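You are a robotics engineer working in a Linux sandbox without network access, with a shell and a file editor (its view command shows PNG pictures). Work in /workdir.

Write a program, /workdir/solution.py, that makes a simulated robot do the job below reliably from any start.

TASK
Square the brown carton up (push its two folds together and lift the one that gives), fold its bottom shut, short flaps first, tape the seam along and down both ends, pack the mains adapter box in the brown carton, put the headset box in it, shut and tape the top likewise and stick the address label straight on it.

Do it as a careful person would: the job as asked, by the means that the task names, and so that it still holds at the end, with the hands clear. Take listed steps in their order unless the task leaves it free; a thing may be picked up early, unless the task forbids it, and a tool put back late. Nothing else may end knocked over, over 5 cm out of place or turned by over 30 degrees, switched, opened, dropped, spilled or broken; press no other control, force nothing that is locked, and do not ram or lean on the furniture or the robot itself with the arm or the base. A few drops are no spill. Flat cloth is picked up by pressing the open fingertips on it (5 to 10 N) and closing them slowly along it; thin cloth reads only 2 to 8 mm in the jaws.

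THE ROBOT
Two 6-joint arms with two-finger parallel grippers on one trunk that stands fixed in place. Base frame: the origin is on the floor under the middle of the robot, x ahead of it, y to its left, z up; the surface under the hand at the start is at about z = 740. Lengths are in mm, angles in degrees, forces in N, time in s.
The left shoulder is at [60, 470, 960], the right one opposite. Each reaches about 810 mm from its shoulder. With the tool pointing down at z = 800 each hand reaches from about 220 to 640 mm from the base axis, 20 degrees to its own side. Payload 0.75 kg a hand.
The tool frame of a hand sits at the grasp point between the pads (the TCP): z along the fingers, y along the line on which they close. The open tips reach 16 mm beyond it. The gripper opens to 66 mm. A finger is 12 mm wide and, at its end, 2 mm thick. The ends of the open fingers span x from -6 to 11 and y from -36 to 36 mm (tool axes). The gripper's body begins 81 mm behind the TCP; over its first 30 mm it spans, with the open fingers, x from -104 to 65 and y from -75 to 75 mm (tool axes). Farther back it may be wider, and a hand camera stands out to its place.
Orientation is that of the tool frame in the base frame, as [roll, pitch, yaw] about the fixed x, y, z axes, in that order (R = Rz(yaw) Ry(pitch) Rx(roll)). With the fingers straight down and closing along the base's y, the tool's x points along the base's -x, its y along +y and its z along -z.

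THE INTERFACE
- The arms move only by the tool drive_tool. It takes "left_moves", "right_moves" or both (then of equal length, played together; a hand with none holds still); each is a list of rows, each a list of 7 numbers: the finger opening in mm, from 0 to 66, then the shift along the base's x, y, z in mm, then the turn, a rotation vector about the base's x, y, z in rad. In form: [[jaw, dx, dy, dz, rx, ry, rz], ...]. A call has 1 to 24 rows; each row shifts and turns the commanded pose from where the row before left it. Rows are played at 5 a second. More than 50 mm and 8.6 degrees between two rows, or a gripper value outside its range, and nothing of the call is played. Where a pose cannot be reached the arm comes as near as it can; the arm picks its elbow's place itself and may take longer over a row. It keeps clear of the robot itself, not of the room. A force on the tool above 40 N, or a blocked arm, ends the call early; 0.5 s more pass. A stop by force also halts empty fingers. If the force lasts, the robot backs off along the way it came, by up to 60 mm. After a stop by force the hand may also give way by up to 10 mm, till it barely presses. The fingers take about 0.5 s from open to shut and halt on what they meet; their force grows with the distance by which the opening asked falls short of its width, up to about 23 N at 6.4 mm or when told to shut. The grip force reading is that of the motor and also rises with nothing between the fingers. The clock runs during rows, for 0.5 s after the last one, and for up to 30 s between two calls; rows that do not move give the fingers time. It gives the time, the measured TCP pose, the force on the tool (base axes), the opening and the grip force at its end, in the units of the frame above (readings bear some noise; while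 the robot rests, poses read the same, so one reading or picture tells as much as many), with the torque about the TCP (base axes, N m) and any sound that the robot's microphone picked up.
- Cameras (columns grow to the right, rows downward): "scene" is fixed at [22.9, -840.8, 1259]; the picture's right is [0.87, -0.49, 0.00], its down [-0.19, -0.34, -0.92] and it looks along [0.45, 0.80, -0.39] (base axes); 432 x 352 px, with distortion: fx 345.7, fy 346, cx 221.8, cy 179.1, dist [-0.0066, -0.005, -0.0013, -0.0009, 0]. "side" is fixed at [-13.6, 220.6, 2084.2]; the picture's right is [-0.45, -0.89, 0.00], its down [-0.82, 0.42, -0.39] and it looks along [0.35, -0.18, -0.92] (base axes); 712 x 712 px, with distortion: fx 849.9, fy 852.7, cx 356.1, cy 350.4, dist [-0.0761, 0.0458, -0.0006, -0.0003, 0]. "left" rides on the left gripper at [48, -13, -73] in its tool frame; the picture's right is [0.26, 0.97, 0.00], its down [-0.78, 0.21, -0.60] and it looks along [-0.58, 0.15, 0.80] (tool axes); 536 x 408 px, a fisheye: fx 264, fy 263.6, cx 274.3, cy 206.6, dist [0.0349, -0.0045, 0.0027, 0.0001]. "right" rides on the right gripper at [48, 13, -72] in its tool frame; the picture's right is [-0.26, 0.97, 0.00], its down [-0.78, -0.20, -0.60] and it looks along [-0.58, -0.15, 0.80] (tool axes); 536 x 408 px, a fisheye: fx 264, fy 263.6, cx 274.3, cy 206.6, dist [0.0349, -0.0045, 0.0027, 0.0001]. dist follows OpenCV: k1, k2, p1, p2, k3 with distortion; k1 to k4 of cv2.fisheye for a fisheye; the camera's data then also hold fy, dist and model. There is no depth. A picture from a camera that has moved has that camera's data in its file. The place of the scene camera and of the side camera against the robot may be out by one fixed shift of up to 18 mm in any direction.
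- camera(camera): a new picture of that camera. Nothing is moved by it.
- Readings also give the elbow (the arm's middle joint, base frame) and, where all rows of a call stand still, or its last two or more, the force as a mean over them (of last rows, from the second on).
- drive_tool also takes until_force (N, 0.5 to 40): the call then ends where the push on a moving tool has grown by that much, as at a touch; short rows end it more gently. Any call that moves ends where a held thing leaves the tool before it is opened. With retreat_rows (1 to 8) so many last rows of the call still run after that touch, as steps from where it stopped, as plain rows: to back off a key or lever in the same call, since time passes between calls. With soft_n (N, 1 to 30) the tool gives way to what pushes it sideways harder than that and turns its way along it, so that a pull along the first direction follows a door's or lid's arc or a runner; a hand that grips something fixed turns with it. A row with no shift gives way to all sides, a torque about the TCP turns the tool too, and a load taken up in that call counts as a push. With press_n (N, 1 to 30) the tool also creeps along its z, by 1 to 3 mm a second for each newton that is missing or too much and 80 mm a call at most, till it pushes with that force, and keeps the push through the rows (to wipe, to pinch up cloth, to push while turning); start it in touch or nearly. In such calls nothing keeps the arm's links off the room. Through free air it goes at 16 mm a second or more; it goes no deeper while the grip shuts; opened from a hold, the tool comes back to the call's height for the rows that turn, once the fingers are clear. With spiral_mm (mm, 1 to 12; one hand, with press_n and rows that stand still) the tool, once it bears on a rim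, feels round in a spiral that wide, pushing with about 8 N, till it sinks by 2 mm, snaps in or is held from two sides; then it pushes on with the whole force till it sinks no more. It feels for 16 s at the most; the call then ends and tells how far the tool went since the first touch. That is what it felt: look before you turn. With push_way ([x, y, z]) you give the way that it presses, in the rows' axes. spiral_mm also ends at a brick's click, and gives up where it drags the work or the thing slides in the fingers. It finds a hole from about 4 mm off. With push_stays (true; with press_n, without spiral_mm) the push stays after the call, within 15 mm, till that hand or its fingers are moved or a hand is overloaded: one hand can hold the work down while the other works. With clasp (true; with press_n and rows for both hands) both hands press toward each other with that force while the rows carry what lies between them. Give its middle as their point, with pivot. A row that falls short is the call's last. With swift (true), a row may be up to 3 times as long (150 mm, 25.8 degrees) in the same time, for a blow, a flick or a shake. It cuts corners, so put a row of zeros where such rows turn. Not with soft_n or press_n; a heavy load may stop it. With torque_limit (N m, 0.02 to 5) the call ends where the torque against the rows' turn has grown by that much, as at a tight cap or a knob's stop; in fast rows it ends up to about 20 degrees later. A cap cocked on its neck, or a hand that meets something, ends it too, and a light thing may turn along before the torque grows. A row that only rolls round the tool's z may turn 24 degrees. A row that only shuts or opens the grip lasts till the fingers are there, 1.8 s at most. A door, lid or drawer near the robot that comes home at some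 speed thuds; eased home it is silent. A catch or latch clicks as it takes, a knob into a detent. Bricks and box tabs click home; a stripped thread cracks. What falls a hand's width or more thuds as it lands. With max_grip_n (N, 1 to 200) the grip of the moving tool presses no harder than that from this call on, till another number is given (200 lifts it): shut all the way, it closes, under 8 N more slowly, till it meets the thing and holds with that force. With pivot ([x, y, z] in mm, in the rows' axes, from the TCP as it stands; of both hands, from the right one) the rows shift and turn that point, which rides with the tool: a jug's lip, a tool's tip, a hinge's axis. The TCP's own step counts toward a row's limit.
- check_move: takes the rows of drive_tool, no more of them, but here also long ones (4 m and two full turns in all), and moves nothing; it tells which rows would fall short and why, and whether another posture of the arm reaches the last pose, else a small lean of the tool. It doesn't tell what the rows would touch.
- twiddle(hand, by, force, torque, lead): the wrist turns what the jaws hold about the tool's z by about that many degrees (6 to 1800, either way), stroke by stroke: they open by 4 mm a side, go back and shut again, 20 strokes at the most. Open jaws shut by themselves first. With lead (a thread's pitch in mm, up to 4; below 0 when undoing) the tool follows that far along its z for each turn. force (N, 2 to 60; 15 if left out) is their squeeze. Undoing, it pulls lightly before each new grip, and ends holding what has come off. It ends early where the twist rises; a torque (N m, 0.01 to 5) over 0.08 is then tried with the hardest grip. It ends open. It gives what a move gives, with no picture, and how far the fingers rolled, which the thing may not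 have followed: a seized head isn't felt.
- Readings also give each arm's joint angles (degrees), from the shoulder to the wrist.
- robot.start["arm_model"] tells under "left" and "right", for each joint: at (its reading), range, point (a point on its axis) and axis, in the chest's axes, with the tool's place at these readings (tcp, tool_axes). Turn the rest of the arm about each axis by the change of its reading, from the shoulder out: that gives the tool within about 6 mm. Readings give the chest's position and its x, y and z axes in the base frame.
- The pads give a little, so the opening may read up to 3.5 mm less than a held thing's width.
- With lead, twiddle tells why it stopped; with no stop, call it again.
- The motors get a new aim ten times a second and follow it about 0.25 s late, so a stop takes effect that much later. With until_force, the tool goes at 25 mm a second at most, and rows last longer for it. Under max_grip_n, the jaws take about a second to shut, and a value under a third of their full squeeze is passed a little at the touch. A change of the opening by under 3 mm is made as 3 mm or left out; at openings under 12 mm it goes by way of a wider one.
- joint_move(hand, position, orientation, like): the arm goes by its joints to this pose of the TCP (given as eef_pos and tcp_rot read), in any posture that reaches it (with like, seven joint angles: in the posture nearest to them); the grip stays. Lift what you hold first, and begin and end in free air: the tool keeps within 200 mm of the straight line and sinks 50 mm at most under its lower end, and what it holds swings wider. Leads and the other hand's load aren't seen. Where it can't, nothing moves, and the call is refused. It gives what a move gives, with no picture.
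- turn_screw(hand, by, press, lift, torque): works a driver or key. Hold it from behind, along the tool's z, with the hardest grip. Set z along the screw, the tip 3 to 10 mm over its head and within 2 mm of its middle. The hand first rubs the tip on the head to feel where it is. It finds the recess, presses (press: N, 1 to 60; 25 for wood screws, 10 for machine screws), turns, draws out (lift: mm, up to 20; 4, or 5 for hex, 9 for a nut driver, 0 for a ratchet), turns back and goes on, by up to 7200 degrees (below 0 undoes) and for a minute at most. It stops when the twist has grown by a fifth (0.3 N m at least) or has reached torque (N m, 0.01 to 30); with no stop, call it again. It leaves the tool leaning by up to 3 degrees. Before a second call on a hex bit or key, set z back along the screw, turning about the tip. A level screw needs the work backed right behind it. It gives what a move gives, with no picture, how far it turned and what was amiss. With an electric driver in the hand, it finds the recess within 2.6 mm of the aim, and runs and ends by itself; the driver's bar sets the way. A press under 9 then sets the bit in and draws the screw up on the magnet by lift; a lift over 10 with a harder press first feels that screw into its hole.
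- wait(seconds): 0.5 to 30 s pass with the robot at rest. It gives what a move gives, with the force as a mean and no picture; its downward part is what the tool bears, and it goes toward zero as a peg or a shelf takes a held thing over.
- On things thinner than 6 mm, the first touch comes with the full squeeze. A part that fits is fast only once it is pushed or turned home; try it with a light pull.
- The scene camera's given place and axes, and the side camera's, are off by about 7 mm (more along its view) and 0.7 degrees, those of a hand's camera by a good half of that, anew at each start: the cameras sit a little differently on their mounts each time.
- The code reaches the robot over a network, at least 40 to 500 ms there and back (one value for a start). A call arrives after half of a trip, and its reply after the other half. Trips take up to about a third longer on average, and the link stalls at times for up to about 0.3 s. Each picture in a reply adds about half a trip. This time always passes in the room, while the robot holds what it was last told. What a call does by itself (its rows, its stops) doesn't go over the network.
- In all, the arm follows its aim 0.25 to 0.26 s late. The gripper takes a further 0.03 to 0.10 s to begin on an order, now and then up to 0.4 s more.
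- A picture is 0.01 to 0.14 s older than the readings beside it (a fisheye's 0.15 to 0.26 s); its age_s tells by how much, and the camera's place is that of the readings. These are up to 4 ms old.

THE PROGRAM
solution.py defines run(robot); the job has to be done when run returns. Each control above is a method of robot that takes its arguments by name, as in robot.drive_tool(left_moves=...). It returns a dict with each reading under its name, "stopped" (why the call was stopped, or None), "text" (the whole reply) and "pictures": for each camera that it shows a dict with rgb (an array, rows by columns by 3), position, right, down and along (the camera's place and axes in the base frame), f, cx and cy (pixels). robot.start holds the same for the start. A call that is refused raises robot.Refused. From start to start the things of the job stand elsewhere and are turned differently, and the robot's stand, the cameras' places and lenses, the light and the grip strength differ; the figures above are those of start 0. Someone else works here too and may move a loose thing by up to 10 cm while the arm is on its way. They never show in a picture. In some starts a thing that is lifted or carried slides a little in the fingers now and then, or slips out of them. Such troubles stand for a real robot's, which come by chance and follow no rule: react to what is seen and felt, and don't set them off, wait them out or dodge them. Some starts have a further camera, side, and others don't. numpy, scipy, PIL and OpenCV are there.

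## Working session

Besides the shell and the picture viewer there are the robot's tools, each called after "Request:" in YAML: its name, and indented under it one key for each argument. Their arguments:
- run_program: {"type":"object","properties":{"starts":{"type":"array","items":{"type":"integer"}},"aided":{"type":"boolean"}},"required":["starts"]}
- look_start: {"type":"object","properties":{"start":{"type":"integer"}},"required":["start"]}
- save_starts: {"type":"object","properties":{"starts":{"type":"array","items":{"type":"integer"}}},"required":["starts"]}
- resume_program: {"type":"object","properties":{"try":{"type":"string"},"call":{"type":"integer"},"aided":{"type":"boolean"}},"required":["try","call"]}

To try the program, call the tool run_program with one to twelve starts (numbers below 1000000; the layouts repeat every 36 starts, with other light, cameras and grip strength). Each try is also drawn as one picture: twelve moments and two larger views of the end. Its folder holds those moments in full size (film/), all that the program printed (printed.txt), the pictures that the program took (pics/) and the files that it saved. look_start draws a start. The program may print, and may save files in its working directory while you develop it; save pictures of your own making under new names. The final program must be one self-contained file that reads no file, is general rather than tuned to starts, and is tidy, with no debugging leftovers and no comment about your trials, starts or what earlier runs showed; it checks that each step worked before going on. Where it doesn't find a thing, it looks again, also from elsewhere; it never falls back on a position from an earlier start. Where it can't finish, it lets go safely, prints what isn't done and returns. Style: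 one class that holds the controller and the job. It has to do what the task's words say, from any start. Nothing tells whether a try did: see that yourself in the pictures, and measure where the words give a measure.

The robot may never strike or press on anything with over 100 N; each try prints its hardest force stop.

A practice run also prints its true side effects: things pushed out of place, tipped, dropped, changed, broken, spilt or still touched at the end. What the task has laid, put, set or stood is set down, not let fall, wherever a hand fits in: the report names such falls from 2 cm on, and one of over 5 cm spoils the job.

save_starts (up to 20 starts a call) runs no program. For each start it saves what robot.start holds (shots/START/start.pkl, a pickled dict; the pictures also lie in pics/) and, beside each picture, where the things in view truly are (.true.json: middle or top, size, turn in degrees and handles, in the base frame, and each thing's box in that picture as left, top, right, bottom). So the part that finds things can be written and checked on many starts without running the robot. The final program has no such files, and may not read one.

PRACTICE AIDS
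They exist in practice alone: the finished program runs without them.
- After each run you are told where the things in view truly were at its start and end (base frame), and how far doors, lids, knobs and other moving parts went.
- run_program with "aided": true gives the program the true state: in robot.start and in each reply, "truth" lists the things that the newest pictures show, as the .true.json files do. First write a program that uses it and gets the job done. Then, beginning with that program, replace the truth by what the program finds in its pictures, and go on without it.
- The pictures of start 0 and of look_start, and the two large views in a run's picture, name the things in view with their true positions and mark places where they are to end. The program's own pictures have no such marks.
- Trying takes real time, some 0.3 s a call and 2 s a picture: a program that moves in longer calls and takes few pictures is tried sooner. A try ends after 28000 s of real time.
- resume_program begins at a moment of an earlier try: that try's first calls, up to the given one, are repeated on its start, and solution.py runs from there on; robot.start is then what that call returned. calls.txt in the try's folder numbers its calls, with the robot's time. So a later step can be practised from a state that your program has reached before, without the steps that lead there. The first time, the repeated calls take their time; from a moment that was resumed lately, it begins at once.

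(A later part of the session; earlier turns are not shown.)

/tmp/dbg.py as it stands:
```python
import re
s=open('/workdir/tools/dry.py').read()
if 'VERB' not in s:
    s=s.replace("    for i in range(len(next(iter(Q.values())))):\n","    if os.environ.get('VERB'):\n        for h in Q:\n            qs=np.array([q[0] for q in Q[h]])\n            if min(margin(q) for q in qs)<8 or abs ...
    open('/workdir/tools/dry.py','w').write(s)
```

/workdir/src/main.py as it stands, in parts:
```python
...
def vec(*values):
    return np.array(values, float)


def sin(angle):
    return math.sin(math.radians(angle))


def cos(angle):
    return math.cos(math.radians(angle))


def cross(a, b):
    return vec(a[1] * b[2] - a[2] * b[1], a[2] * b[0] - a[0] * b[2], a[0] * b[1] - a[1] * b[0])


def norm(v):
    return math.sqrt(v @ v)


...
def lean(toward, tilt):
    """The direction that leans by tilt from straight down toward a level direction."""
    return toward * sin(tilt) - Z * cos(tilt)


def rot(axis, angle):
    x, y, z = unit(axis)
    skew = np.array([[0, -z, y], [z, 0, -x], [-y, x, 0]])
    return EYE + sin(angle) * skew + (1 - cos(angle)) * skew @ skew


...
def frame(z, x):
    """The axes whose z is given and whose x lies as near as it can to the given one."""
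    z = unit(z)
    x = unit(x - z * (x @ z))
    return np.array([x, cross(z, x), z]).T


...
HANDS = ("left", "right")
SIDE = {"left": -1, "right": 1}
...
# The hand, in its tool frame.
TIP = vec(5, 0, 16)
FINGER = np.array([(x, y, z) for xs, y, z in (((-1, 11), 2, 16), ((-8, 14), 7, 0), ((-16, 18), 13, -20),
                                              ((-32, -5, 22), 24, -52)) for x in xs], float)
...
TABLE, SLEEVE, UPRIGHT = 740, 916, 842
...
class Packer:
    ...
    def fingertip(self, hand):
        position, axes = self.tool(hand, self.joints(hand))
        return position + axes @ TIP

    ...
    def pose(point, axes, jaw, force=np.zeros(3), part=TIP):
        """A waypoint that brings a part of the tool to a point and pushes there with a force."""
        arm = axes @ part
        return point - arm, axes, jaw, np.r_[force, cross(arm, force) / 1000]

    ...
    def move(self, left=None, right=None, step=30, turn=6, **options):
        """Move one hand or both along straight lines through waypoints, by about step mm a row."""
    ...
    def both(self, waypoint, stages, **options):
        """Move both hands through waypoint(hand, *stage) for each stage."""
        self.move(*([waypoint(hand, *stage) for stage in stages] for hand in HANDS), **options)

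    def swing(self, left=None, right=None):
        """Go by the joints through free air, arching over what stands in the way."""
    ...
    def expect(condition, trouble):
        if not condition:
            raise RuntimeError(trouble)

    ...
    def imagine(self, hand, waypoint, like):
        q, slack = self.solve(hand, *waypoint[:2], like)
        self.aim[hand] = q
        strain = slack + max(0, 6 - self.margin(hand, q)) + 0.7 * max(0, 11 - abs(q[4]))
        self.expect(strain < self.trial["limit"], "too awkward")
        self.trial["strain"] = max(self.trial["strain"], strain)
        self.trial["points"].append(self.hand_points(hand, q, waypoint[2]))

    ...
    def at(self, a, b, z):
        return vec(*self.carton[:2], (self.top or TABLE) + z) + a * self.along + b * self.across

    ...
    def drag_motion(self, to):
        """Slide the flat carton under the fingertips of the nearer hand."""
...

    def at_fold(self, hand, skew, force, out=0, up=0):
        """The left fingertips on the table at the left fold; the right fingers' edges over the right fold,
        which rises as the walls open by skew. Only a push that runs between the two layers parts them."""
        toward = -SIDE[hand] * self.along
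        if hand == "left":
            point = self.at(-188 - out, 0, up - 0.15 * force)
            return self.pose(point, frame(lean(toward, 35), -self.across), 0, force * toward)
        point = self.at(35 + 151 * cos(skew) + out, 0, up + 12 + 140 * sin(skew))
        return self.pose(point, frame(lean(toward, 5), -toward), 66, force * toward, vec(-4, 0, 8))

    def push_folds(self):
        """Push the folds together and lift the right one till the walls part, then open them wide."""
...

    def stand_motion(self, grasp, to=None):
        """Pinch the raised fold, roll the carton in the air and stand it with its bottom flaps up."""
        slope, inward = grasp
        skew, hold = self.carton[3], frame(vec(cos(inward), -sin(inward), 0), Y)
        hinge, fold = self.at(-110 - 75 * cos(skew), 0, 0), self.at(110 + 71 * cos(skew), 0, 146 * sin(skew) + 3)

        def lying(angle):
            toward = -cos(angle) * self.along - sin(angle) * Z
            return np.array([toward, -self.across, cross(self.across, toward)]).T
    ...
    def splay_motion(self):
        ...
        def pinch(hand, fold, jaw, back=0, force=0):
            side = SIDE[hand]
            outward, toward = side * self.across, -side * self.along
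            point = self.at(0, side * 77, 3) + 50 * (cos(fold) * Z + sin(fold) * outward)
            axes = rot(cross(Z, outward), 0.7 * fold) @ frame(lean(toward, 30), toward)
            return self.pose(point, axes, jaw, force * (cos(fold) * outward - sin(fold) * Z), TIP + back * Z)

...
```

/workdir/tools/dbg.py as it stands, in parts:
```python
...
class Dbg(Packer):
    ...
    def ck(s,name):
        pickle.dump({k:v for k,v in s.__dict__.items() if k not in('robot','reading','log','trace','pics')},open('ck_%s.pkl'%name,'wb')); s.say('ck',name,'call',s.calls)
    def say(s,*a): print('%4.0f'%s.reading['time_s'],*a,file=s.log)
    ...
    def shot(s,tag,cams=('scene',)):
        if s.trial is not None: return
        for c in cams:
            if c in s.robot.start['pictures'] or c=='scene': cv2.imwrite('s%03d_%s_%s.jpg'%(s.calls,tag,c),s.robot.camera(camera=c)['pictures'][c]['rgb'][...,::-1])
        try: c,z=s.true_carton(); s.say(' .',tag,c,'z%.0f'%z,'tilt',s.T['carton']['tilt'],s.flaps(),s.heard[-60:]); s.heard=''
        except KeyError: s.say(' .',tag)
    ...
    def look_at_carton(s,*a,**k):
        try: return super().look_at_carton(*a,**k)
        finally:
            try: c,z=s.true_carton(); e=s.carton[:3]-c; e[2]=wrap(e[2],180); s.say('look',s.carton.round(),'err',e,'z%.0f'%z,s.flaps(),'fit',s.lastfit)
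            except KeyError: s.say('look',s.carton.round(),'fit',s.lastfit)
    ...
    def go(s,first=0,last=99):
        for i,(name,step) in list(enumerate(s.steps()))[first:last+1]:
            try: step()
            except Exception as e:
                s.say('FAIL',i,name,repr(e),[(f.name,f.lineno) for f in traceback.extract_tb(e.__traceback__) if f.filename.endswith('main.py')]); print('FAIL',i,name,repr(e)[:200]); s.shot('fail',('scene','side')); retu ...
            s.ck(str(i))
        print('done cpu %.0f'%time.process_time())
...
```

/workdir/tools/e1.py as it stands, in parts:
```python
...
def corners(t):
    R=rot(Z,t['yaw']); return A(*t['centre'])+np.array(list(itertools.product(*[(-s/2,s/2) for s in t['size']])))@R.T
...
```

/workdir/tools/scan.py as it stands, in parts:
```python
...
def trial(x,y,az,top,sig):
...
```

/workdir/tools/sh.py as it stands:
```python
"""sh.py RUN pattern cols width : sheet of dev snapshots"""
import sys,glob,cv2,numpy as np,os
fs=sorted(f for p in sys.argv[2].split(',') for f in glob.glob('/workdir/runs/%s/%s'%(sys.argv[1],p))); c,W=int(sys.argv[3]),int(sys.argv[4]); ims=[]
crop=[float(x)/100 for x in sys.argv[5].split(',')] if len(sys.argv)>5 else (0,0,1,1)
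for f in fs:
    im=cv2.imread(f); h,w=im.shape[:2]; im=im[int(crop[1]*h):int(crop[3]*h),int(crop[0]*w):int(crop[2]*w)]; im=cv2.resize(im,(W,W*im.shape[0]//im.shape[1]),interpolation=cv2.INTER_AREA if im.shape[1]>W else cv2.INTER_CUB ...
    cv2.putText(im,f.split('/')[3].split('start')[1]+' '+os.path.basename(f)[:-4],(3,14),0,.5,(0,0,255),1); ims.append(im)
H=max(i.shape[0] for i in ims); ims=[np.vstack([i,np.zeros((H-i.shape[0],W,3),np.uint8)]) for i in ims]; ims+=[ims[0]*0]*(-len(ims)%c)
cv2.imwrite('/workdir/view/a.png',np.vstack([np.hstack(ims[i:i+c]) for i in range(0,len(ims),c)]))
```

```bash
cd /workdir; python - <<'E'
import re
s=open('src/main.py').read()
a=s.index('    def at_fold(self'); b=s.index('    def stand_motion(self')
s=s[:a]+'''    def push_folds(self, higher=0, force=16):
        """Push the folds together and lift the right one till the walls part, then open them wide.
        Only a push that runs between the two layers parts them, so it is made with the fingertips' corners."""
        floor = dict.fromkeys(HANDS, 0)

        def at_fold(hand, skew, push, out=0, up=0, down=0):
            toward = -SIDE[hand] * self.along
            if hand == "left":
                point, tilt, jaw = self.at(-186 - out, 0, 2.5 + up * (out > 0)), 22 + skew / 20, 0
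            else:
                point, tilt, jaw = self.at(35 + 151 * cos(skew) + out, 0, 4 + 148 * sin(skew) + up), 22, 66
            return self.pose(point + floor[hand] * Z, frame(lean(toward, tilt), toward), jaw, push * toward - down * Z, CORNER)

        def span():
            return norm(self.fingertip("left") - self.fingertip("right"))

        self.swing(*(at_fold(hand, 0, 0, 14, 110) for hand in HANDS))
        self.both(at_fold, [(0, 0, 12, 14)], step=25)
        self.both(at_fold, [(0, 0, 10), (0, 0, 10, 0, 4), (0, 0, 10, 0, 4)], step=5)
        if self.trial is None:
            floor = {hand: np.clip(self.fingertip(hand)[2] - TABLE - 1.9, -5, 5) for hand in HANDS}
            print(floor)
        self.move(at_fold("left", 0, 0, 8, 4), at_fold("right", 2, 0, 8, higher), step=3)
        self.move([at_fold("left", 0, 0, 1, 3), at_fold("left", 0, 0, 1, 0, 2)], [at_fold("right", 2, 0, 5, higher)] * 2, step=3)
        self.both(at_fold, [(2, 0, -1, higher, 0), (2, 6, -1, higher)], step=3)
        self.both(at_fold, [(2, 7, 0, 14)], step=4)
        flat = span()
        for f in (9, 12, 15, 18, 21):
            self.both(at_fold, [(2, f, 0, 18)], step=4)
            if span() < flat - 2.5:
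                break
        self.both(at_fold, [(26, min(f, 14))], step=8)
        parted = self.trial or span() < flat - 5
        if parted:
            self.both(at_fold, [(34, 8), (45, 7, 0, -3), (60, 6, 0, -5), (75, 5, 0, -6), (65, 3, 0, -5), (50, 1)], step=10)
        else:
            self.both(at_fold, [(2, 6, 0, 4)], step=10)
        skew = 40 if parted else 2
        self.both(at_fold, [(skew, 0, 4), (0.7 * skew, 0, 16, 15)], step=8)
        self.both(at_fold, [(0.7 * skew, 0, 30, 130)])

'''+s[b:]
s=s.replace('TIP = vec(5, 0, 16)\n','TIP, CORNER = vec(5, 0, 16), vec(8.7, 0, 16)\n')
s=s.replace('''        self.expect(strain < self.trial["limit"], "too awkward")
''','''        self.expect(strain < self.trial["limit"] and (like is None or np.abs(q - like).max() < 120), "too awkward")
''')
s=s.replace('''            point = self.at(0, side * 77, 3) + 50 * (cos(fold) * Z + sin(fold) * outward)
            axes = rot(cross(Z, outward), 0.7 * fold) @ frame(lean(toward, 30), toward)''','''            point = self.at(side * 15, side * 77, 3) + 50 * (cos(fold) * Z + sin(fold) * outward)
            axes = rot(cross(outward, Z), -0.7 * fold) @ frame(lean(toward, 30), -toward)''')
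open('src/main.py','w').write(s)
E
cat tools/mock.py; timeout 900 python tools/mock.py 0 12 31 17 2>&1 | cut -c1-250
```

```text
"""offline rehearsal of the plan on the 36 layouts"""
import sys; sys.path.insert(0,'/workdir/tools')
from rep import *
LOUD=os.environ.get('LOUD'); LAY=pickle.load(open('/workdir/tools/layouts.pkl','rb'))
class M(Packer):
    loud=False
    def imagine(s,hand,w,like):
        if s.loud:
            q,sl=s.solve(hand,*w[:2],like); st=sl+max(0,6-s.margin(hand,q))+.7*max(0,17-abs(q[4])); r={n[:9]:round(r) for n,r in s.clearances(s.hand_points(hand,q,w[2])).items() if r<(3 if n=='stand' else 15) and n not in BOXES}
            if st>2 or r: print('   ',[(f.name,f.lineno) for f in traceback.extract_stack() if f.filename.endswith('main.py') and f.name not in('move','swing','both','push','roll')][-1],hand,q.round(),'slack',sl,r)
        super().imagine(hand,w,like)
    def choose(s,options,motion,dislike=lambda o:0,**k):
        o,p=super().choose(options,motion,dislike,**k); s.loud=LOUD; c=s.rehearse(lambda:motion(o),**k)[0]; s.loud=False
        s.out.append((motion.__name__,o,c,{n:round(r) for n,r in s.clearances(p).items() if r<15 and n not in BOXES})); return o,p
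def mock(n):
    st=pickle.load(open('/workdir/shots/%d/start.pkl'%n,'rb'))
    class R: start=st; Refused=RuntimeError
    s=M(R()); s.out=[]; L=LAY[n]; T={k.replace('brown ',''):v for k,v in L['T'].items()}; s.edge=L['edge']; s.things=true_things(T); f=true_flat(T); s.assume(np.r_[f,2],None)
    if GUN not in s.things: s.things[GUN]=vec(s.edge+185,f[1]-335,0)
    ys=np.arange(-800,560,10); s.backdrop=ys,np.where(abs(ys-f[1])<230,max(s.edge+390,540),1000.)
    return s
if __name__=='__main__':
    for n in map(int,sys.argv[1:]) if sys.argv[1:] else range(36):
        s=mock(n); t=time.process_time()
        try: room=s.make_plan()
        except RuntimeError as e: print(n,e); room=None
        print(n,'%.0fs'%(time.process_time()-t),' '.join('%s%s%s'%(a[:2],','.join('%.0f'%x for x in o),' !%.0f%s'%(c,d or '') if c>2.5 else '') for a,o,c,d in s.out),'park' ,[k[0] for k,r in s.clearances(room).items() if k in BOXES and r<12] if room is not None else '',flush=True)
0 8s bo360,-95,-48 pa345,-70,-82 to375,-95,-48,0 op-80,80,30,20 !3{'address label': 14} st375,-60 park ['m']
12 6s bo357,-95,-48 !4 pa357,-40,-90 to372,-95,-48,0 op-80,80,30,20 st372,-90 park ['m']
31 9s bo443,-95,-52 !13 pa443,-10,-106 !10 to443,-95,-52,0 !7 op0,80,30,20 !4 st458,-60 !12 park ['m', 'h']
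17 5s bo355,-95,-48 pa355,-40,-90 to355,-95,-48,0 op-40,0,30,5 st340,-30 park ['m']
```

```bash
cd /workdir; sed -i 's/rot(cross(outward, Z), -0.7 \* fold)/rot(cross(Z, outward), 0.7 * fold)/' src/main.py; cat > solution.py <<'E'
import sys; sys.path.insert(0,'/workdir/tools')
from dbg import *
def run(robot):
    d=Dbg(robot,2400); d.trace=('push_folds','splay_motion','pack_motion','pull_label','lay_label'); d.go()
E
```

```text
(no output)
```

Request:
run_program:
  starts: [17,0,12,31]
  aided: true

```text
start 17: the program ran to its end; ended at 122 s after 76 calls; force stops 0; side effects: none; picture: runs/081_start17/film.png
truly, at the start (base frame, mm): brown carton middle [366.0, 0.0, 742.0], turned -90.0 degrees; mains adapter box middle [370.0, 208.0, 758.0], turned -178.0 degrees; brown carton inside top [321.0, 0.0, 818.0], turned -90.0 degrees; headset box middle [370.0, 327.0, 756.0], turned 116.0 degrees; address label middle [481.0, 255.0, 815.0], turned -90.0 degrees; brown carton front bottom flap middle [277.0, 0.0, 742.0], turned to 0.0 degrees (shut 90.0, open 0.0); brown carton left bottom flap middle [281.0, 35.0, 748.0], turned to 0.0 degrees (shut 90.0, open 0.0); brown carton left wall middle [366.0, 35.0, 748.0], turned to 2.0 degrees (shut 90.0, open 0.0); brown carton back bottom flap middle [277.0, -150.0, 751.0], turned to 0.0 degrees (shut 90.0, open 0.0); brown carton back wall middle [366.0, -150.0, 751.0], turned to 178.0 degrees (shut 90.0, open 0.0); brown carton left top flap middle [451.0, 35.0, 748.0], turned to 0.0 degrees (shut 90.0, open 0.0); brown carton front top flap middle [455.0, 0.0, 742.0], turned to 0.0 degrees (shut 90.0, open 0.0); brown carton back top flap middle [455.0, -150.0, 751.0],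 turned to 0.0 degrees (shut 90.0, open 0.0); label feeder middle [507.0, 255.0, 777.0], turned -90.0 degrees; blue tape gun middle [400.0, -411.0, 769.0], turned 10.0 degrees
truly, at the end (base frame, mm): brown carton middle [335.0, -5.0, 742.0], turned -89.0 degrees; mains adapter box middle [469.0, 397.0, 758.0], turned -179.0 degrees; brown carton inside top [290.0, -5.0, 818.0], turned -89.0 degrees; headset box middle [370.0, 327.0, 756.0], turned 116.0 degrees; address label middle [481.0, 255.0, 815.0], turned -90.0 degrees; brown carton back bottom flap middle [248.0, -156.0, 751.0], turned to 0.0 degrees (shut 90.0, open 0.0); brown carton right bottom flap middle [253.0, -191.0, 744.0], turned to 0.0 degrees (shut 90.0, open 0.0); brown carton left bottom flap middle [249.0, 29.0, 748.0], turned to 0.0 degrees (shut 90.0, open 0.0); brown carton back wall middle [337.0, -154.0, 751.0], turned to 178.0 degrees (shut 90.0, open 0.0); brown carton left wall middle [334.0, 31.0, 748.0], turned to 2.0 degrees (shut 90.0, open 0.0); brown carton front bottom flap middle [246.0, -6.0, 742.0], turned to 0.1 degrees (shut 90.0, open 0.0); brown carton left top flap middle [419.0, 32.0, 748.0], turned to 0.0 degrees (shut 90.0, open 0.0); brown carton back top flap middle [426.0, -153.0, 751.0], turned to 0.0 degrees (shut 90.0, open 0.0); brown carton front top flap middle [423.0, -3.0, 742.0], turned to 0.0 degrees (shut 90.0, open 0.0); blue tape gun middle [400.0, -411.0, 769.0], turned 10.0 degrees; label feeder middle [507.0, 255.0, 777.0], turned -90.0 degrees
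truly, parts that move: brown carton front bottom flap turns from 90 (shut) to 0 (open) degrees: 0 at the start, 0 to 0.1 on the way, 0.1 at the end; brown carton left bottom flap turns from 90 (shut) to 0 (open) degrees: 0 at the start, 0 to 0 on the way, 0 at the end; brown carton left wall turns from 90 (shut) to 0 (open) degrees: 2 at the start, 2 to 2 on the way, 2 at the end; brown carton back bottom flap turns from 90 (shut) to 0 (open) degrees: 0 at the start, 0 to 0 on the way, 0 at the end; brown carton back wall turns from 90 (shut) to 0 (open) degrees: 178 at the start, 178 to 178 on the way, 178 at the end; brown carton left top flap turns from 90 (shut) to 0 (open) degrees: 0 at the start, 0 to 0 on the way, 0 at the end; brown carton front top flap turns from 90 (shut) to 0 (open) degrees: 0 at the start, 0 to 0 on the way, 0 at the end; brown carton back top flap turns from 90 (shut) to 0 (open) degrees: 0 at the start, 0 to 0 on the way, 0 at the end
{'left': np.float64(2.1538784018871184), 'right': np.float64(0.28487175315033264)}
FAIL 2 open the carton RuntimeError('the walls have not parted')

start 0: the program ran to its end; ended at 108 s after 79 calls; force stops 0; side effects: none; picture: runs/081_start0/film.png
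truly, at the start (base frame, mm): brown carton middle [471.0, -62.0, 742.0], turned -88.0 degrees; mains adapter box middle [308.0, 115.0, 758.0], turned 91.0 degrees; brown carton inside top [427.0, -63.0, 818.0], turned -88.0 degrees; headset box middle [404.0, 240.0, 756.0], turned 153.0 degrees; address label middle [583.0, 140.0, 815.0], turned -76.0 degrees; brown carton front bottom flap middle [383.0, -65.0, 742.0], turned to 0.0 degrees (shut 90.0, open 0.0); brown carton left bottom flap middle [385.0, -30.0, 748.0], turned to 0.0 degrees (shut 90.0, open 0.0); brown carton back bottom flap middle [389.0, -215.0, 751.0], turned to 0.0 degrees (shut 90.0, open 0.0); brown carton right bottom flap middle [394.0, -250.0, 744.0], turned to -0.0 degrees (shut 90.0, open 0.0); brown carton left wall middle [470.0, -27.0, 748.0], turned to 2.0 degrees (shut 90.0, open 0.0); brown carton back wall middle [478.0, -211.0, 751.0], turned to 178.0 degrees (shut 90.0, open 0.0); brown carton right wall middle [479.0, -247.0, 744.0], turned to 2.0 degrees (shut 90.0, open 0.0); brown carton left top flap middle [555.0, -23.0, 748.0], turned to 0.0 degrees (shut 90.0, open 0.0); brown carton front top flap middle [560.0, -58.0, 742.0], turned to 0.0 degrees (shut 90.0, open 0.0); label feeder middle [608.0, 146.0, 777.0], turned -76.0 degrees; brown carton back top flap middle [566.0, -208.0, 751.0], turned to 0.0 degrees (shut 90.0, open 0.0)
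truly, at the end (base frame, mm): brown carton middle [446.0, -74.0, 742.0], turned -89.0 degrees; mains adapter box middle [513.0, 302.0, 758.0], turned 92.0 degrees; brown carton inside top [401.0, -75.0, 818.0], turned -89.0 degrees; headset box middle [404.0, 240.0, 756.0], turned 153.0 degrees; address label middle [583.0, 140.0, 815.0], turned -76.0 degrees; brown carton back bottom flap middle [359.0, -225.0, 751.0], turned to 0.0 degrees (shut 90.0, open 0.0); brown carton left bottom flap middle [361.0, -40.0, 748.0], turned to 0.0 degrees (shut 90.0, open 0.0); brown carton right bottom flap middle [363.0, -260.0, 744.0], turned to -0.0 degrees (shut 90.0, open 0.0); brown carton left wall middle [446.0, -39.0, 748.0], turned to 2.0 degrees (shut 90.0, open 0.0); brown carton front bottom flap middle [357.0, -75.0, 742.0], turned to 0.1 degrees (shut 90.0, open 0.0); brown carton back wall middle [448.0, -224.0, 751.0], turned to 178.0 degrees (shut 90.0, open 0.0); brown carton right wall middle [448.0, -259.0, 744.0], turned to 2.0 degrees (shut 90.0, open 0.0); brown carton left top flap middle [530.0, -38.0, 748.0], turned to 0.0 degrees (shut 90.0, open 0.0); brown carton front top flap middle [535.0, -73.0, 742.0], turned to 0.0 degrees (shut 90.0, open 0.0); brown carton back top flap middle [537.0, -223.0, 751.0], turned to 0.0 degrees (shut 90.0, open 0.0); brown carton right top flap middle [533.0, -258.0, 744.0], turned to -0.0 degrees (shut 90.0, open 0.0)
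truly, parts that move: brown carton front bottom flap turns from 90 (shut) to 0 (open) degrees: 0 at the start, 0 to 0.1 on the way, 0.1 at the end; brown carton left bottom flap turns from 90 (shut) to 0 (open) degrees: 0 at the start, 0 to 0 on the way, 0 at the end; brown carton back bottom flap turns from 90 (shut) to 0 (open) degrees: 0 at the start, 0 to 0 on the way, 0 at the end; brown carton right bottom flap turns from 90 (shut) to 0 (open) degrees: -0 at the start, -0 to -0 on the way, -0 at the end; brown carton left wall turns from 90 (shut) to 0 (open) degrees: 2 at the start, 2 to 2 on the way, 2 at the end; brown carton back wall turns from 90 (shut) to 0 (open) degrees: 178 at the start, 178 to 178 on the way, 178 at the end; brown carton right wall turns from 90 (shut) to 0 (open) degrees: 2 at the start, 2 to 2 on the way, 2 at the end; brown carton left top flap turns from 90 (shut) to 0 (open) degrees: 0 at the start, 0 to 0 on the way, 0 at the end
{'left': np.float64(0.5429133256363685), 'right': np.float64(0.4379609084073537)}
FAIL 2 open the carton RuntimeError('the walls have not parted')

start 12: the program ran to its end; ended at 116 s after 76 calls; force stops 0; side effects: none; picture: runs/081_start12/film.png
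truly, at the start (base frame, mm): brown carton middle [469.0, -239.0, 742.0], turned -99.0 degrees; mains adapter box middle [393.0, 15.0, 758.0], turned 46.0 degrees; brown carton inside top [425.0, -232.0, 818.0], turned -99.0 degrees; headset box middle [401.0, 141.0, 756.0], turned 1.0 degrees; address label middle [528.0, 111.0, 815.0], turned -96.0 degrees; brown carton back wall middle [447.0, -387.0, 751.0], turned to 178.0 degrees (shut 90.0, open 0.0); brown carton back top flap middle [534.0, -400.0, 751.0], turned to 0.0 degrees (shut 90.0, open 0.0); brown carton back bottom flap middle [359.0, -373.0, 751.0], turned to 0.0 degrees (shut 90.0, open 0.0); brown carton front top flap middle [557.0, -252.0, 742.0], turned to 0.0 degrees (shut 90.0, open 0.0); brown carton left wall middle [475.0, -204.0, 748.0], turned to 2.0 degrees (shut 90.0, open 0.0); brown carton left top flap middle [559.0, -217.0, 748.0], turned to 0.0 degrees (shut 90.0, open 0.0); brown carton front bottom flap middle [382.0, -225.0, 742.0], turned to 0.0 degrees (shut 90.0, open 0.0); brown carton left bottom flap middle [391.0, -191.0, 748.0], turned to 0.0 degrees (shut 90.0, open 0.0); leaflet middle [761.0, -268.0, 873.0], turned -101.0 degrees; blue tape gun middle [457.0, -643.0, 769.0], turned -6.0 degrees; label feeder middle [554.0, 108.0, 777.0], turned -96.0 degrees
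truly, at the end (base frame, mm): brown carton middle [396.0, -177.0, 742.0], turned -95.0 degrees; mains adapter box middle [725.0, 193.0, 758.0], turned -45.0 degrees; brown carton inside top [351.0, -173.0, 818.0], turned -95.0 degrees; headset box middle [401.0, 141.0, 756.0], turned 1.0 degrees; address label middle [528.0, 111.0, 815.0], turned -96.0 degrees; brown carton back bottom flap middle [294.0, -318.0, 751.0], turned to 0.0 degrees (shut 90.0, open 0.0); brown carton left bottom flap middle [314.0, -134.0, 748.0], turned to 0.0 degrees (shut 90.0, open 0.0); brown carton left wall middle [399.0, -142.0, 748.0], turned to 2.0 degrees (shut 90.0, open 0.0); brown carton front bottom flap middle [307.0, -169.0, 742.0], turned to 0.1 degrees (shut 90.0, open 0.0); brown carton back wall middle [383.0, -326.0, 751.0], turned to 178.0 degrees (shut 90.0, open 0.0); brown carton left top flap middle [483.0, -149.0, 748.0], turned to 0.0 degrees (shut 90.0, open 0.0); brown carton front top flap middle [484.0, -184.0, 742.0], turned to 0.1 degrees (shut 90.0, open 0.0); brown carton back top flap middle [471.0, -334.0, 751.0], turned to 0.0 degrees (shut 90.0, open 0.0); label feeder middle [554.0, 108.0, 777.0], turned -96.0 degrees; blue tape gun middle [457.0, -643.0, 769.0], turned -6.0 degrees
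truly, parts that move: brown carton back wall turns from 90 (shut) to 0 (open) degrees: 178 at the start, 178 to 178 on the way, 178 at the end; brown carton back top flap turns from 90 (shut) to 0 (open) degrees: 0 at the start, 0 to 0 on the way, 0 at the end; brown carton back bottom flap turns from 90 (shut) to 0 (open) degrees: 0 at the start, 0 to 0 on the way, 0 at the end; brown carton front top flap turns from 90 (shut) to 0 (open) degrees: 0 at the start, 0 to 0.1 on the way, 0.1 at the end; brown carton left wall turns from 90 (shut) to 0 (open) degrees: 2 at the start, 2 to 2 on the way, 2 at the end; brown carton left top flap turns from 90 (shut) to 0 (open) degrees: 0 at the start, 0 to 0 on the way, 0 at the end; brown carton front bottom flap turns from 90 (shut) to 0 (open) degrees: 0 at the start, 0 to 0.1 on the way, 0.1 at the end; brown carton left bottom flap turns from 90 (shut) to 0 (open) degrees: 0 at the start, 0 to 0 on the way, 0 at the end
{'left': np.float64(0.8803400429135082), 'right': np.float64(0.7961107233663598)}
FAIL 2 open the carton RuntimeError('the walls have not parted')

start 31: the program ran to its end; ended at 135 s after 90 calls; force stops 0; side effects: none; picture: runs/081_start31/film.png
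truly, at the start (base frame, mm): brown carton middle [470.0, -58.0, 742.0], turned -83.0 degrees; mains adapter box middle [414.0, 166.0, 758.0], turned 102.0 degrees; brown carton inside top [426.0, -63.0, 818.0], turned -83.0 degrees; headset box middle [563.0, 151.0, 756.0], turned 61.0 degrees; address label middle [690.0, 247.0, 815.0], turned -77.0 degrees; brown carton left bottom flap middle [382.0, -33.0, 748.0], turned to 0.0 degrees (shut 90.0, open 0.0); brown carton front bottom flap middle [382.0, -68.0, 742.0], turned to 0.0 degrees (shut 90.0, open 0.0); brown carton left wall middle [466.0, -23.0, 748.0], turned to 2.0 degrees (shut 90.0, open 0.0); brown carton back bottom flap middle [400.0, -217.0, 751.0], turned to 0.0 degrees (shut 90.0, open 0.0); brown carton left top flap middle [551.0, -13.0, 748.0], turned to 0.0 degrees (shut 90.0, open 0.0); brown carton right bottom flap middle [408.0, -251.0, 744.0], turned to -0.0 degrees (shut 90.0, open 0.0); brown carton front top flap middle [559.0, -47.0, 742.0], turned to 0.0 degrees (shut 90.0, open 0.0); brown carton back wall middle [488.0, -207.0, 751.0], turned to 178.0 degrees (shut 90.0, open 0.0); label feeder middle [716.0, 253.0, 777.0], turned -77.0 degrees; brown carton right wall middle [492.0, -242.0, 744.0], turned to 2.0 degrees (shut 90.0, open 0.0)
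truly, at the end (base frame, mm): brown carton middle [440.0, 14.0, 742.0], turned -83.0 degrees; mains adapter box middle [395.0, 388.0, 758.0], turned 88.0 degrees; brown carton inside top [396.0, 9.0, 818.0], turned -83.0 degrees; headset box middle [515.0, 356.0, 756.0], turned 44.0 degrees; address label middle [690.0, 247.0, 815.0], turned -77.0 degrees; brown carton back bottom flap middle [369.0, -145.0, 751.0], turned to 0.0 degrees (shut 90.0, open 0.0); brown carton right bottom flap middle [377.0, -180.0, 744.0], turned to -0.0 degrees (shut 90.0, open 0.0); brown carton left bottom flap middle [352.0, 39.0, 748.0], turned to 0.0 degrees (shut 90.0, open 0.0); brown carton left wall middle [436.0, 49.0, 748.0], turned to 2.0 degrees (shut 90.0, open 0.0); brown carton front bottom flap middle [352.0, 4.0, 742.0], turned to 0.1 degrees (shut 90.0, open 0.0); brown carton back wall middle [457.0, -135.0, 751.0], turned to 178.0 degrees (shut 90.0, open 0.0); brown carton right wall middle [461.0, -170.0, 744.0], turned to 2.0 degrees (shut 90.0, open 0.0); brown carton left top flap middle [521.0, 58.0, 748.0], turned to 0.0 degrees (shut 90.0, open 0.0); brown carton front top flap middle [528.0, 24.0, 742.0], turned to 0.0 degrees (shut 90.0, open 0.0); brown carton back top flap middle [545.0, -125.0, 751.0], turned to 0.0 degrees (shut 90.0, open 0.0); brown carton right top flap middle [546.0, -160.0, 744.0], turned to -0.0 degrees (shut 90.0, open 0.0)
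truly, parts that move: brown carton left bottom flap turns from 90 (shut) to 0 (open) degrees: 0 at the start, 0 to 0 on the way, 0 at the end; brown carton front bottom flap turns from 90 (shut) to 0 (open) degrees: 0 at the start, 0 to 0.1 on the way, 0.1 at the end; brown carton left wall turns from 90 (shut) to 0 (open) degrees: 2 at the start, 2 to 2 on the way, 2 at the end; brown carton back bottom flap turns from 90 (shut) to 0 (open) degrees: 0 at the start, 0 to 0 on the way, 0 at the end; brown carton left top flap turns from 90 (shut) to 0 (open) degrees: 0 at the start, 0 to 0 on the way, 0 at the end; brown carton right bottom flap turns from 90 (shut) to 0 (open) degrees: -0 at the start, -0 to -0 on the way, -0 at the end; brown carton front top flap turns from 90 (shut) to 0 (open) degrees: 0 at the start, 0 to 0 on the way, 0 at the end; brown carton back wall turns from 90 (shut) to 0 (open) degrees: 178 at the start, 178 to 178 on the way, 178 at the end
{'left': np.float64(-0.17660825048849338), 'right': np.float64(0.48099739813071674)}
FAIL 2 open the carton RuntimeError('the walls have not parted')
```

```bash
cd /workdir; for s in 17 0; do echo == $s; grep -A60 "ck 1 " runs/081_start$s/log.txt | grep -v "^ *[0-9]*  \. L" | cut -c1-150; grep "  \. L" runs/081_start$s/log.txt | awk '{printf "%s/%s ", $(NF-2),$NF}'; echo; done; python tools/sh.py 081_start17 's0[4-9]*_scene.jpg' 4 380 25,25,85,75
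```

```text
== 17
  62 ck 1 call 36
  71  . drag_motion [332.4 -76.9 -90.9] z746 tilt 0  
  77 look [331. -76. -90.   2.   0.   0.  -0.   0.] err [-1.4  1.   0.5] z746  fit (273, 0.99)
  84   L816 l tip[-203   -1  111] lag[-1  1  0] F[0 0 3] g0.0 | r tip[203   1 113] lag[ 0 -1  0] F[ 2 -5  1] g65.9
  86   L817 l tip[-201    0   16] lag[0 0 0] F[1 1 3] g0.0 | r tip[202  -1  17] lag[0 1 0] F[0 1 3] g65.9
  88   L818 l tip[-199    2    4] lag[-1 -2 -3] F[-9 -3 21] g0.0 | r tip[200   1   2] lag[ 0 -1  0] F[ 2  0 10] g65.9
  90   L822 l tip[-196    1    8] lag[-2 -1  0] F[-1  0 -5] g0.0 | r tip[196   0   8] lag[1 0 0] F[ 1  1 -4] g65.9
  92   L823 l tip[-191    0    4] lag[ 0  0 -1] F[-7 -5 13] g0.0 | r tip[194   0   9] lag[ 1  0 -1] F[ 2 -4  0] g65.9
  95   L824 l tip[-188    3    5] lag[ 0 -3 -1] F[-13  -3  -2] g0.0 | r tip[189   2   8] lag[-1 -2  0] F[9 0 3] g65.9
  97   L825 l tip[-178   -3    9] lag[-11   3  -6] F[ 3  3 -3] g0.0 | r tip[182  -1  25] lag[ 8  1 -3] F[-2  3 -5] g65.9
  99   L828 l tip[-177   -3   11] lag[-13   3  -7] F[-2  0 -4] g0.0 | r tip[181  -4  29] lag[ 9  4 -3] F[ 0  0 -5] g65.9
 101   L831 l tip[-175   -2   12] lag[-15   2  -9] F[ 5  4 -4] g0.0 | r tip[163  -1  72] lag[11  1 -4] F[ 1 -2 -6] g65.9
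 107   L834 l tip[-185    0    7] lag[-5  0 -4] F[-3 -4  1] g0.0 | r tip[134   1 117] lag[ 1 -1  0] F[-4  4 -2] g65.9
 110   L838 l tip[-205    1   19] lag[-1 -1 -1] F[ 4  5 -5] g0.0 | r tip[187   0  88] lag[0 0 0] F[-3  6 -3] g65.9
 112   L839 l tip[-218    1  134] lag[-1 -1 -1] F[ 1 -1 -5] g0.0 | r tip[201   1 202] lag[ 0 -1  0] F[ 0  0 -4] g65.9
 112  . push_folds [333.3 -85.4 -89.9] z746 tilt 0  
 120 look [332. -84. -90.   2.   0.   0.  -0.   0.] err [-0.8  1.1 -0.1] z746  fit (275, 1.0)
 120 FAIL 2 open the carton RuntimeError('the walls have not parted') [('open_carton', 1300), ('expect', 327)]
 120  . fail [333.3 -85.4 -89.9] z746 tilt 0  
z746/0 z746/0 z746/0 z746/0 z746/0 z746/0 z746/0 z746/0 z746/0 z746/0 z746/0 z746/0 
== 0
  58 ck 1 call 39
  66  . drag_motion [ 447.5 -137.7  -87.8] z746 tilt 0  
  71 look [ 448. -138.  -88.    2.    0.    0.    0.    0.] err [ 0.3  0.  -0.7] z746  fit (283, 1.0)
  76   L816 l tip[-203    1  112] lag[ 0 -1 -1] F[-5 -5  0] g0.0 | r tip[203   0 112] lag[0 0 1] F[ 1 -7  2] g66.1
  78   L817 l tip[-202    1   14] lag[ 0 -1  1] F[0 1 2] g0.0 | r tip[201  -1  16] lag[1 1 0] F[0 0 2] g66.1
  80   L818 l tip[-200    0    2] lag[ 0  0 -1] F[-5 -1 15] g0.0 | r tip[200  -1   2] lag[0 1 0] F[ 2  2 15] g66.1
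  82   L822 l tip[-199   -1    4] lag[2 1 2] F[-1  0 -5] g0.0 | r tip[199  -1   8] lag[-2  1  1] F[ 0  2 -6] g66.1
  83   L823 l tip[-192    0    3] lag[ 1  0 -1] F[-8 -5 10] g0.0 | r tip[195   2   9] lag[-1 -2 -1] F[ 1 -3 -3] g66.1
  85   L824 l tip[-187    2    4] lag[-1 -2 -2] F[-6  0 -2] g0.0 | r tip[185   4  11] lag[ 3 -4 -3] F[ 5 -1  1] g66.1
  87   L825 l tip[-175   -9    9] lag[-14   9  -7] F[ 5  6 -4] g0.0 | r tip[176   0  25] lag[13  0 -2] F[-1  6 -6] g66.1
  88   L828 l tip[-172  -11   10] lag[-17  11  -8] F[ 2  2 -5] g0.0 | r tip[173  -3  28] lag[17  3 -1] F[ 0  4 -5] g66.1
  90   L831 l tip[-169   -9   12] lag[-21   9 -11] F[ 8  7 -4] g0.0 | r tip[157  -5  70] lag[17  5 -2] F[ 1 -2 -5] g66.1
  95   L834 l tip[-184   -4    4] lag[-5  4 -2] F[-4 -6  5] g0.0 | r tip[134  -1 117] lag[ 2  1 -1] F[-1  5  2] g66.1
  98   L838 l tip[-205   -1   16] lag[0 1 1] F[ 6  8 -6] g0.0 | r tip[187   2  87] lag[ 1 -2  1] F[0 1 2] g66.1
 100   L839 l tip[-219    1  133] lag[ 0 -1 -1] F[ 1  1 -5] g0.0 | r tip[202   2 202] lag[ 0 -2  0] F[ 0 -1 -4] g66.1
 100  . push_folds [ 446.5 -148.7  -88.8] z746 tilt 0  
 106 look [ 447. -148.  -89.    1.    0.    0.    0.    0.] err [ 0.5  0.7 -0.7] z746  fit (277, 0.99)
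 106 FAIL 2 open the carton RuntimeError('the walls have not parted') [('open_carton', 1300), ('expect', 327)]
 106  . fail [ 446.5 -148.7  -88.8] z746 tilt 0  
z746/0 z746/0 z746/0 z746/0 z746/0 z746/1 z746/0 z746/0 z746/0 z746/0 z746/0 z746/0 
```

View /workdir/view/a.png

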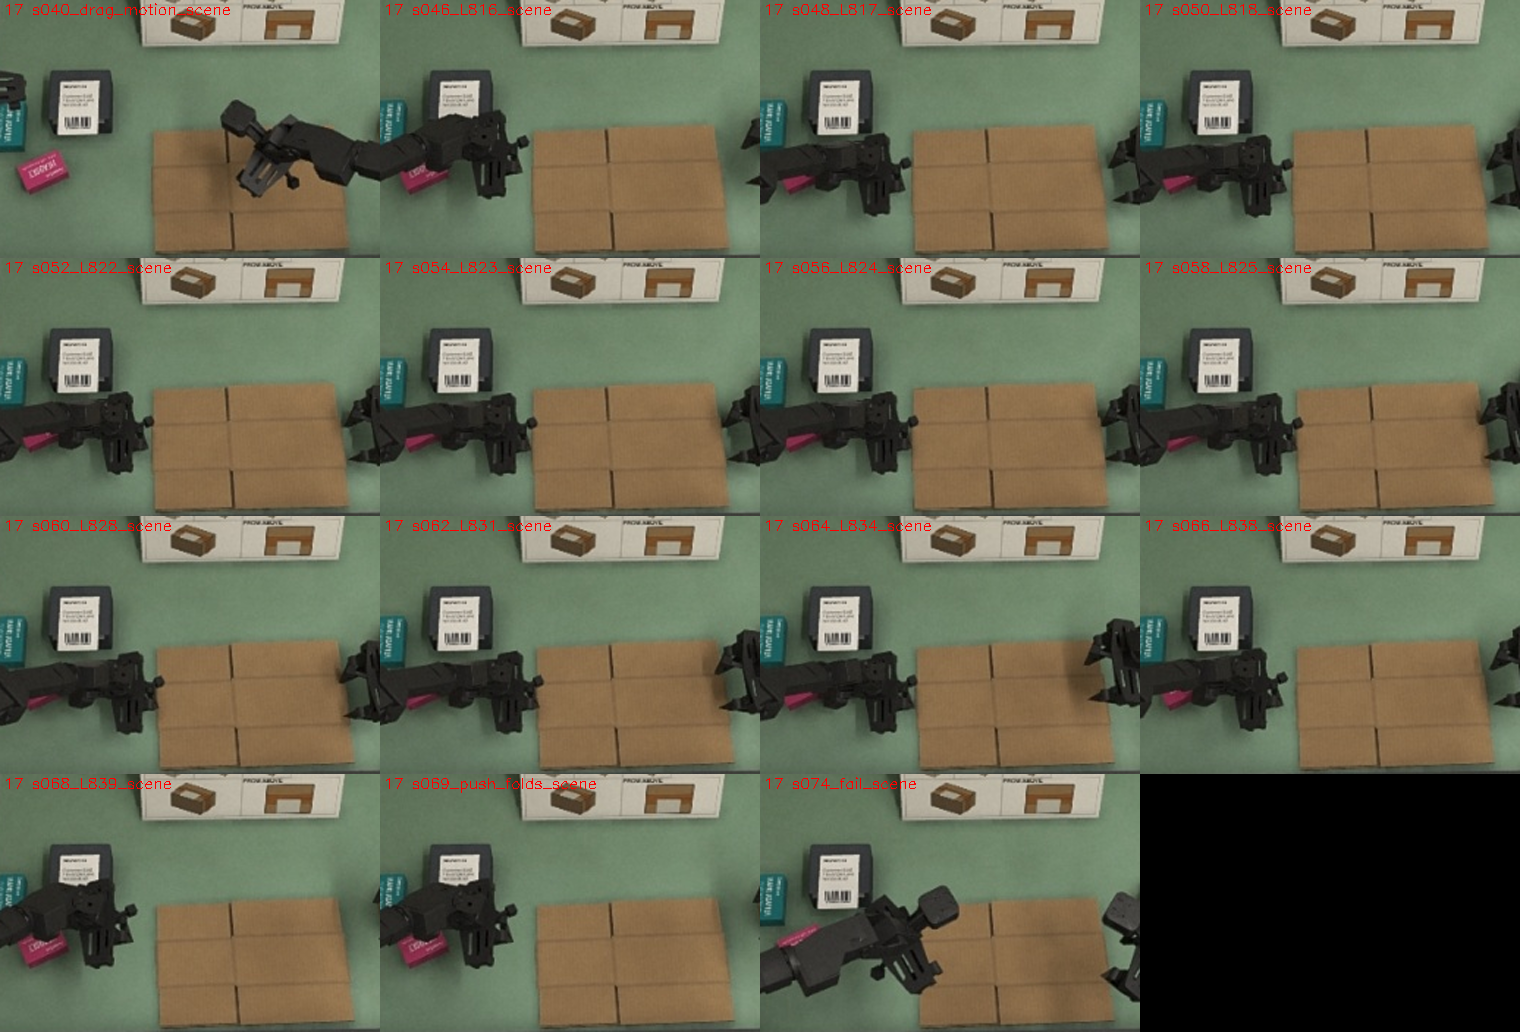

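```bash
cd /workdir; cat > solution.py <<'E'
import sys; sys.path.insert(0,'/workdir/tools')
from dbg import *
def run(robot):
    s=d=Dbg(robot,400,('081_start17','1'))
    s.drag_motion(s.carton[:2]+s.plan['opening'][:2]); s.look_at_carton(s.carton, vec(30, 30, 10, 0.5, *[0.1] * 4)); s.ck('flat')
    floor = dict.fromkeys(HANDS, 0)
    def at_fold(hand, skew, push, out=0, up=0, down=0):
        toward = -SIDE[hand] * s.along
        if hand == "left": point, tilt, jaw = s.at(-186 - out, 0, 2.5 + up * (out > 0)), 22 + skew / 20, 0
        else: point, tilt, jaw = s.at(35 + 151 * cos(skew) + out, 0, 4 + 148 * sin(skew) + up), 22, 66
        return s.pose(point + floor[hand] * Z, frame(lean(toward, tilt), toward), jaw, push * toward - down * Z, CORNER)
    def log(tag):
        s.robot.camera(camera='scene'); loc=lambda v:np.array([v@s.along,v@s.across,v[2]]).round(1)
        s.say(tag,' | '.join('%s F%s'%(loc(s.fingertip(h)-s.at(0,0,0)),loc(vec(*s.reading[h+'_ft_force'])).round()) for h in HANDS),s.T['carton']['centre'],s.T['back wall']['centre'][2],s.T['left wall']['now'])
    s.swing(*(at_fold(hand, 0, 0, 14, 110) for hand in HANDS))
    s.both(at_fold, [(0, 0, 12, 14)], step=25)
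    for up in (4,2,0,-2): s.both(at_fold,[(0,0,10,up)]*2,step=3); log('down %d'%up)
    floor = {hand: np.clip(s.fingertip(hand)[2] - TABLE - 2.2, -5, 5) for hand in HANDS}; s.say(floor)
    s.move(at_fold("left", 0, 0, 8, 2), at_fold("right", 2, 0, 8, -2), step=3); log('up')
    s.move(at_fold("left", 0, 0, 1, 1), at_fold("right", 2, 0, 4, -2), step=3); log('in')
    for f in (0,3,6,9): s.move([at_fold("left", 0, f, -1,0,2)]*2, [at_fold("right", 2, f, -1, -2)]*2, step=3); log('f%d'%f)
    s.shot('a',('right','left'))
    for up in (0,2,4,7,10,14,18): s.move(right=[at_fold("right", 2, 9, -1, up)]*2, step=3); log('up%d'%up)
    s.shot('b',('right','left'))
    for f in (12,15,18): s.move([at_fold("left", 0, f, -1,0,2)]*2, [at_fold("right", 2, f, -1, 18)]*2, step=3); log('f%d'%f)
E
sed -i 's/if c in s.robot.start\[.pictures.\] or c==.scene.:/if c in s.robot.start["pictures"] or c!="side":/' tools/dbg.py
```

```text
(no output)
```

Request:
resume_program:
  try: "081_start17"
  call: 36
  aided: true

```text
start 17: the program ran to its end; ended at 126 s after 55 calls; force stops 0; side effects: mo carton is still touched; mo carton right is still touched; mo carton back is still touched; mo carton left is still touched; picture: runs/082_start17/film.png
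truly, at the start (base frame, mm): brown carton middle [366.0, 0.0, 742.0], turned -90.0 degrees; mains adapter box middle [370.0, 208.0, 758.0], turned -178.0 degrees; brown carton inside top [321.0, 0.0, 818.0], turned -90.0 degrees; headset box middle [370.0, 327.0, 756.0], turned 116.0 degrees; address label middle [481.0, 255.0, 815.0], turned -90.0 degrees; brown carton front bottom flap middle [277.0, 0.0, 742.0], turned to 0.0 degrees (shut 90.0, open 0.0); brown carton left bottom flap middle [281.0, 35.0, 748.0], turned to 0.0 degrees (shut 90.0, open 0.0); brown carton left wall middle [366.0, 35.0, 748.0], turned to 2.0 degrees (shut 90.0, open 0.0); brown carton back bottom flap middle [277.0, -150.0, 751.0], turned to 0.0 degrees (shut 90.0, open 0.0); brown carton back wall middle [366.0, -150.0, 751.0], turned to 178.0 degrees (shut 90.0, open 0.0); brown carton left top flap middle [451.0, 35.0, 748.0], turned to 0.0 degrees (shut 90.0, open 0.0); brown carton front top flap middle [455.0, 0.0, 742.0], turned to 0.0 degrees (shut 90.0, open 0.0); brown carton back top flap middle [455.0, -150.0, 751.0], turned to 0.0 degrees (shut 90.0, open 0.0); label feeder middle [507.0, 255.0, 777.0], turned -90.0 degrees; blue tape gun middle [400.0, -411.0, 769.0], turned 10.0 degrees
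truly, at the end (base frame, mm): brown carton middle [338.0, 2.0, 744.0], turned -90.0 degrees; mains adapter box middle [469.0, 397.0, 758.0], turned -179.0 degrees; brown carton inside top [294.0, 1.0, 820.0], turned -90.0 degrees; headset box middle [370.0, 327.0, 756.0], turned 116.0 degrees; address label middle [481.0, 255.0, 815.0], turned -90.0 degrees; brown carton left wall middle [338.0, 38.0, 763.0], turned to 11.5 degrees (shut 90.0, open 0.0); brown carton right wall middle [338.0, -182.0, 756.0], turned to 11.5 degrees (shut 90.0, open 0.0); brown carton left bottom flap middle [254.0, 39.0, 763.0], turned to 0.0 degrees (shut 90.0, open 0.0); brown carton left top flap middle [423.0, 38.0, 764.0], turned to 0.0 degrees (shut 90.0, open 0.0); brown carton back wall middle [338.0, -146.0, 775.0], turned to 168.5 degrees (shut 90.0, open 0.0); brown carton right top flap middle [423.0, -182.0, 756.0], turned to -0.0 degrees (shut 90.0, open 0.0); brown carton right bottom flap middle [253.0, -182.0, 755.0], turned to 0.1 degrees (shut 90.0, open 0.0); brown carton back top flap middle [427.0, -146.0, 775.0], turned to 0.0 degrees (shut 90.0, open 0.0); brown carton front bottom flap middle [250.0, 2.0, 744.0], turned to 0.2 degrees (shut 90.0, open 0.0); brown carton back bottom flap middle [249.0, -146.0, 775.0], turned to 0.0 degrees (shut 90.0, open 0.0); brown carton front top flap middle [427.0, 2.0, 744.0], turned to 0.1 degrees (shut 90.0, open 0.0)
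truly, parts that move: brown carton front bottom flap turns from 90 (shut) to 0 (open) degrees: 0 at the start, 0 to 0.2 on the way, 0.2 at the end; brown carton left bottom flap turns from 90 (shut) to 0 (open) degrees: 0 at the start, 0 to 0 on the way, 0 at the end; brown carton left wall turns from 90 (shut) to 0 (open) degrees: 2 at the start, 2 to 11.5 on the way, 11.5 at the end; brown carton back bottom flap turns from 90 (shut) to 0 (open) degrees: 0 at the start, 0 to 0 on the way, 0 at the end; brown carton back wall turns from 90 (shut) to 0 (open) degrees: 178 at the start, 168.5 to 178 on the way, 168.5 at the end; brown carton left top flap turns from 90 (shut) to 0 (open) degrees: 0 at the start, 0 to 0 on the way, 0 at the end; brown carton front top flap turns from 90 (shut) to 0 (open) degrees: 0 at the start, 0 to 0.1 on the way, 0.1 at the end; brown carton back top flap turns from 90 (shut) to 0 (open) degrees: 0 at the start, 0 to 0 on the way, 0 at the end
```

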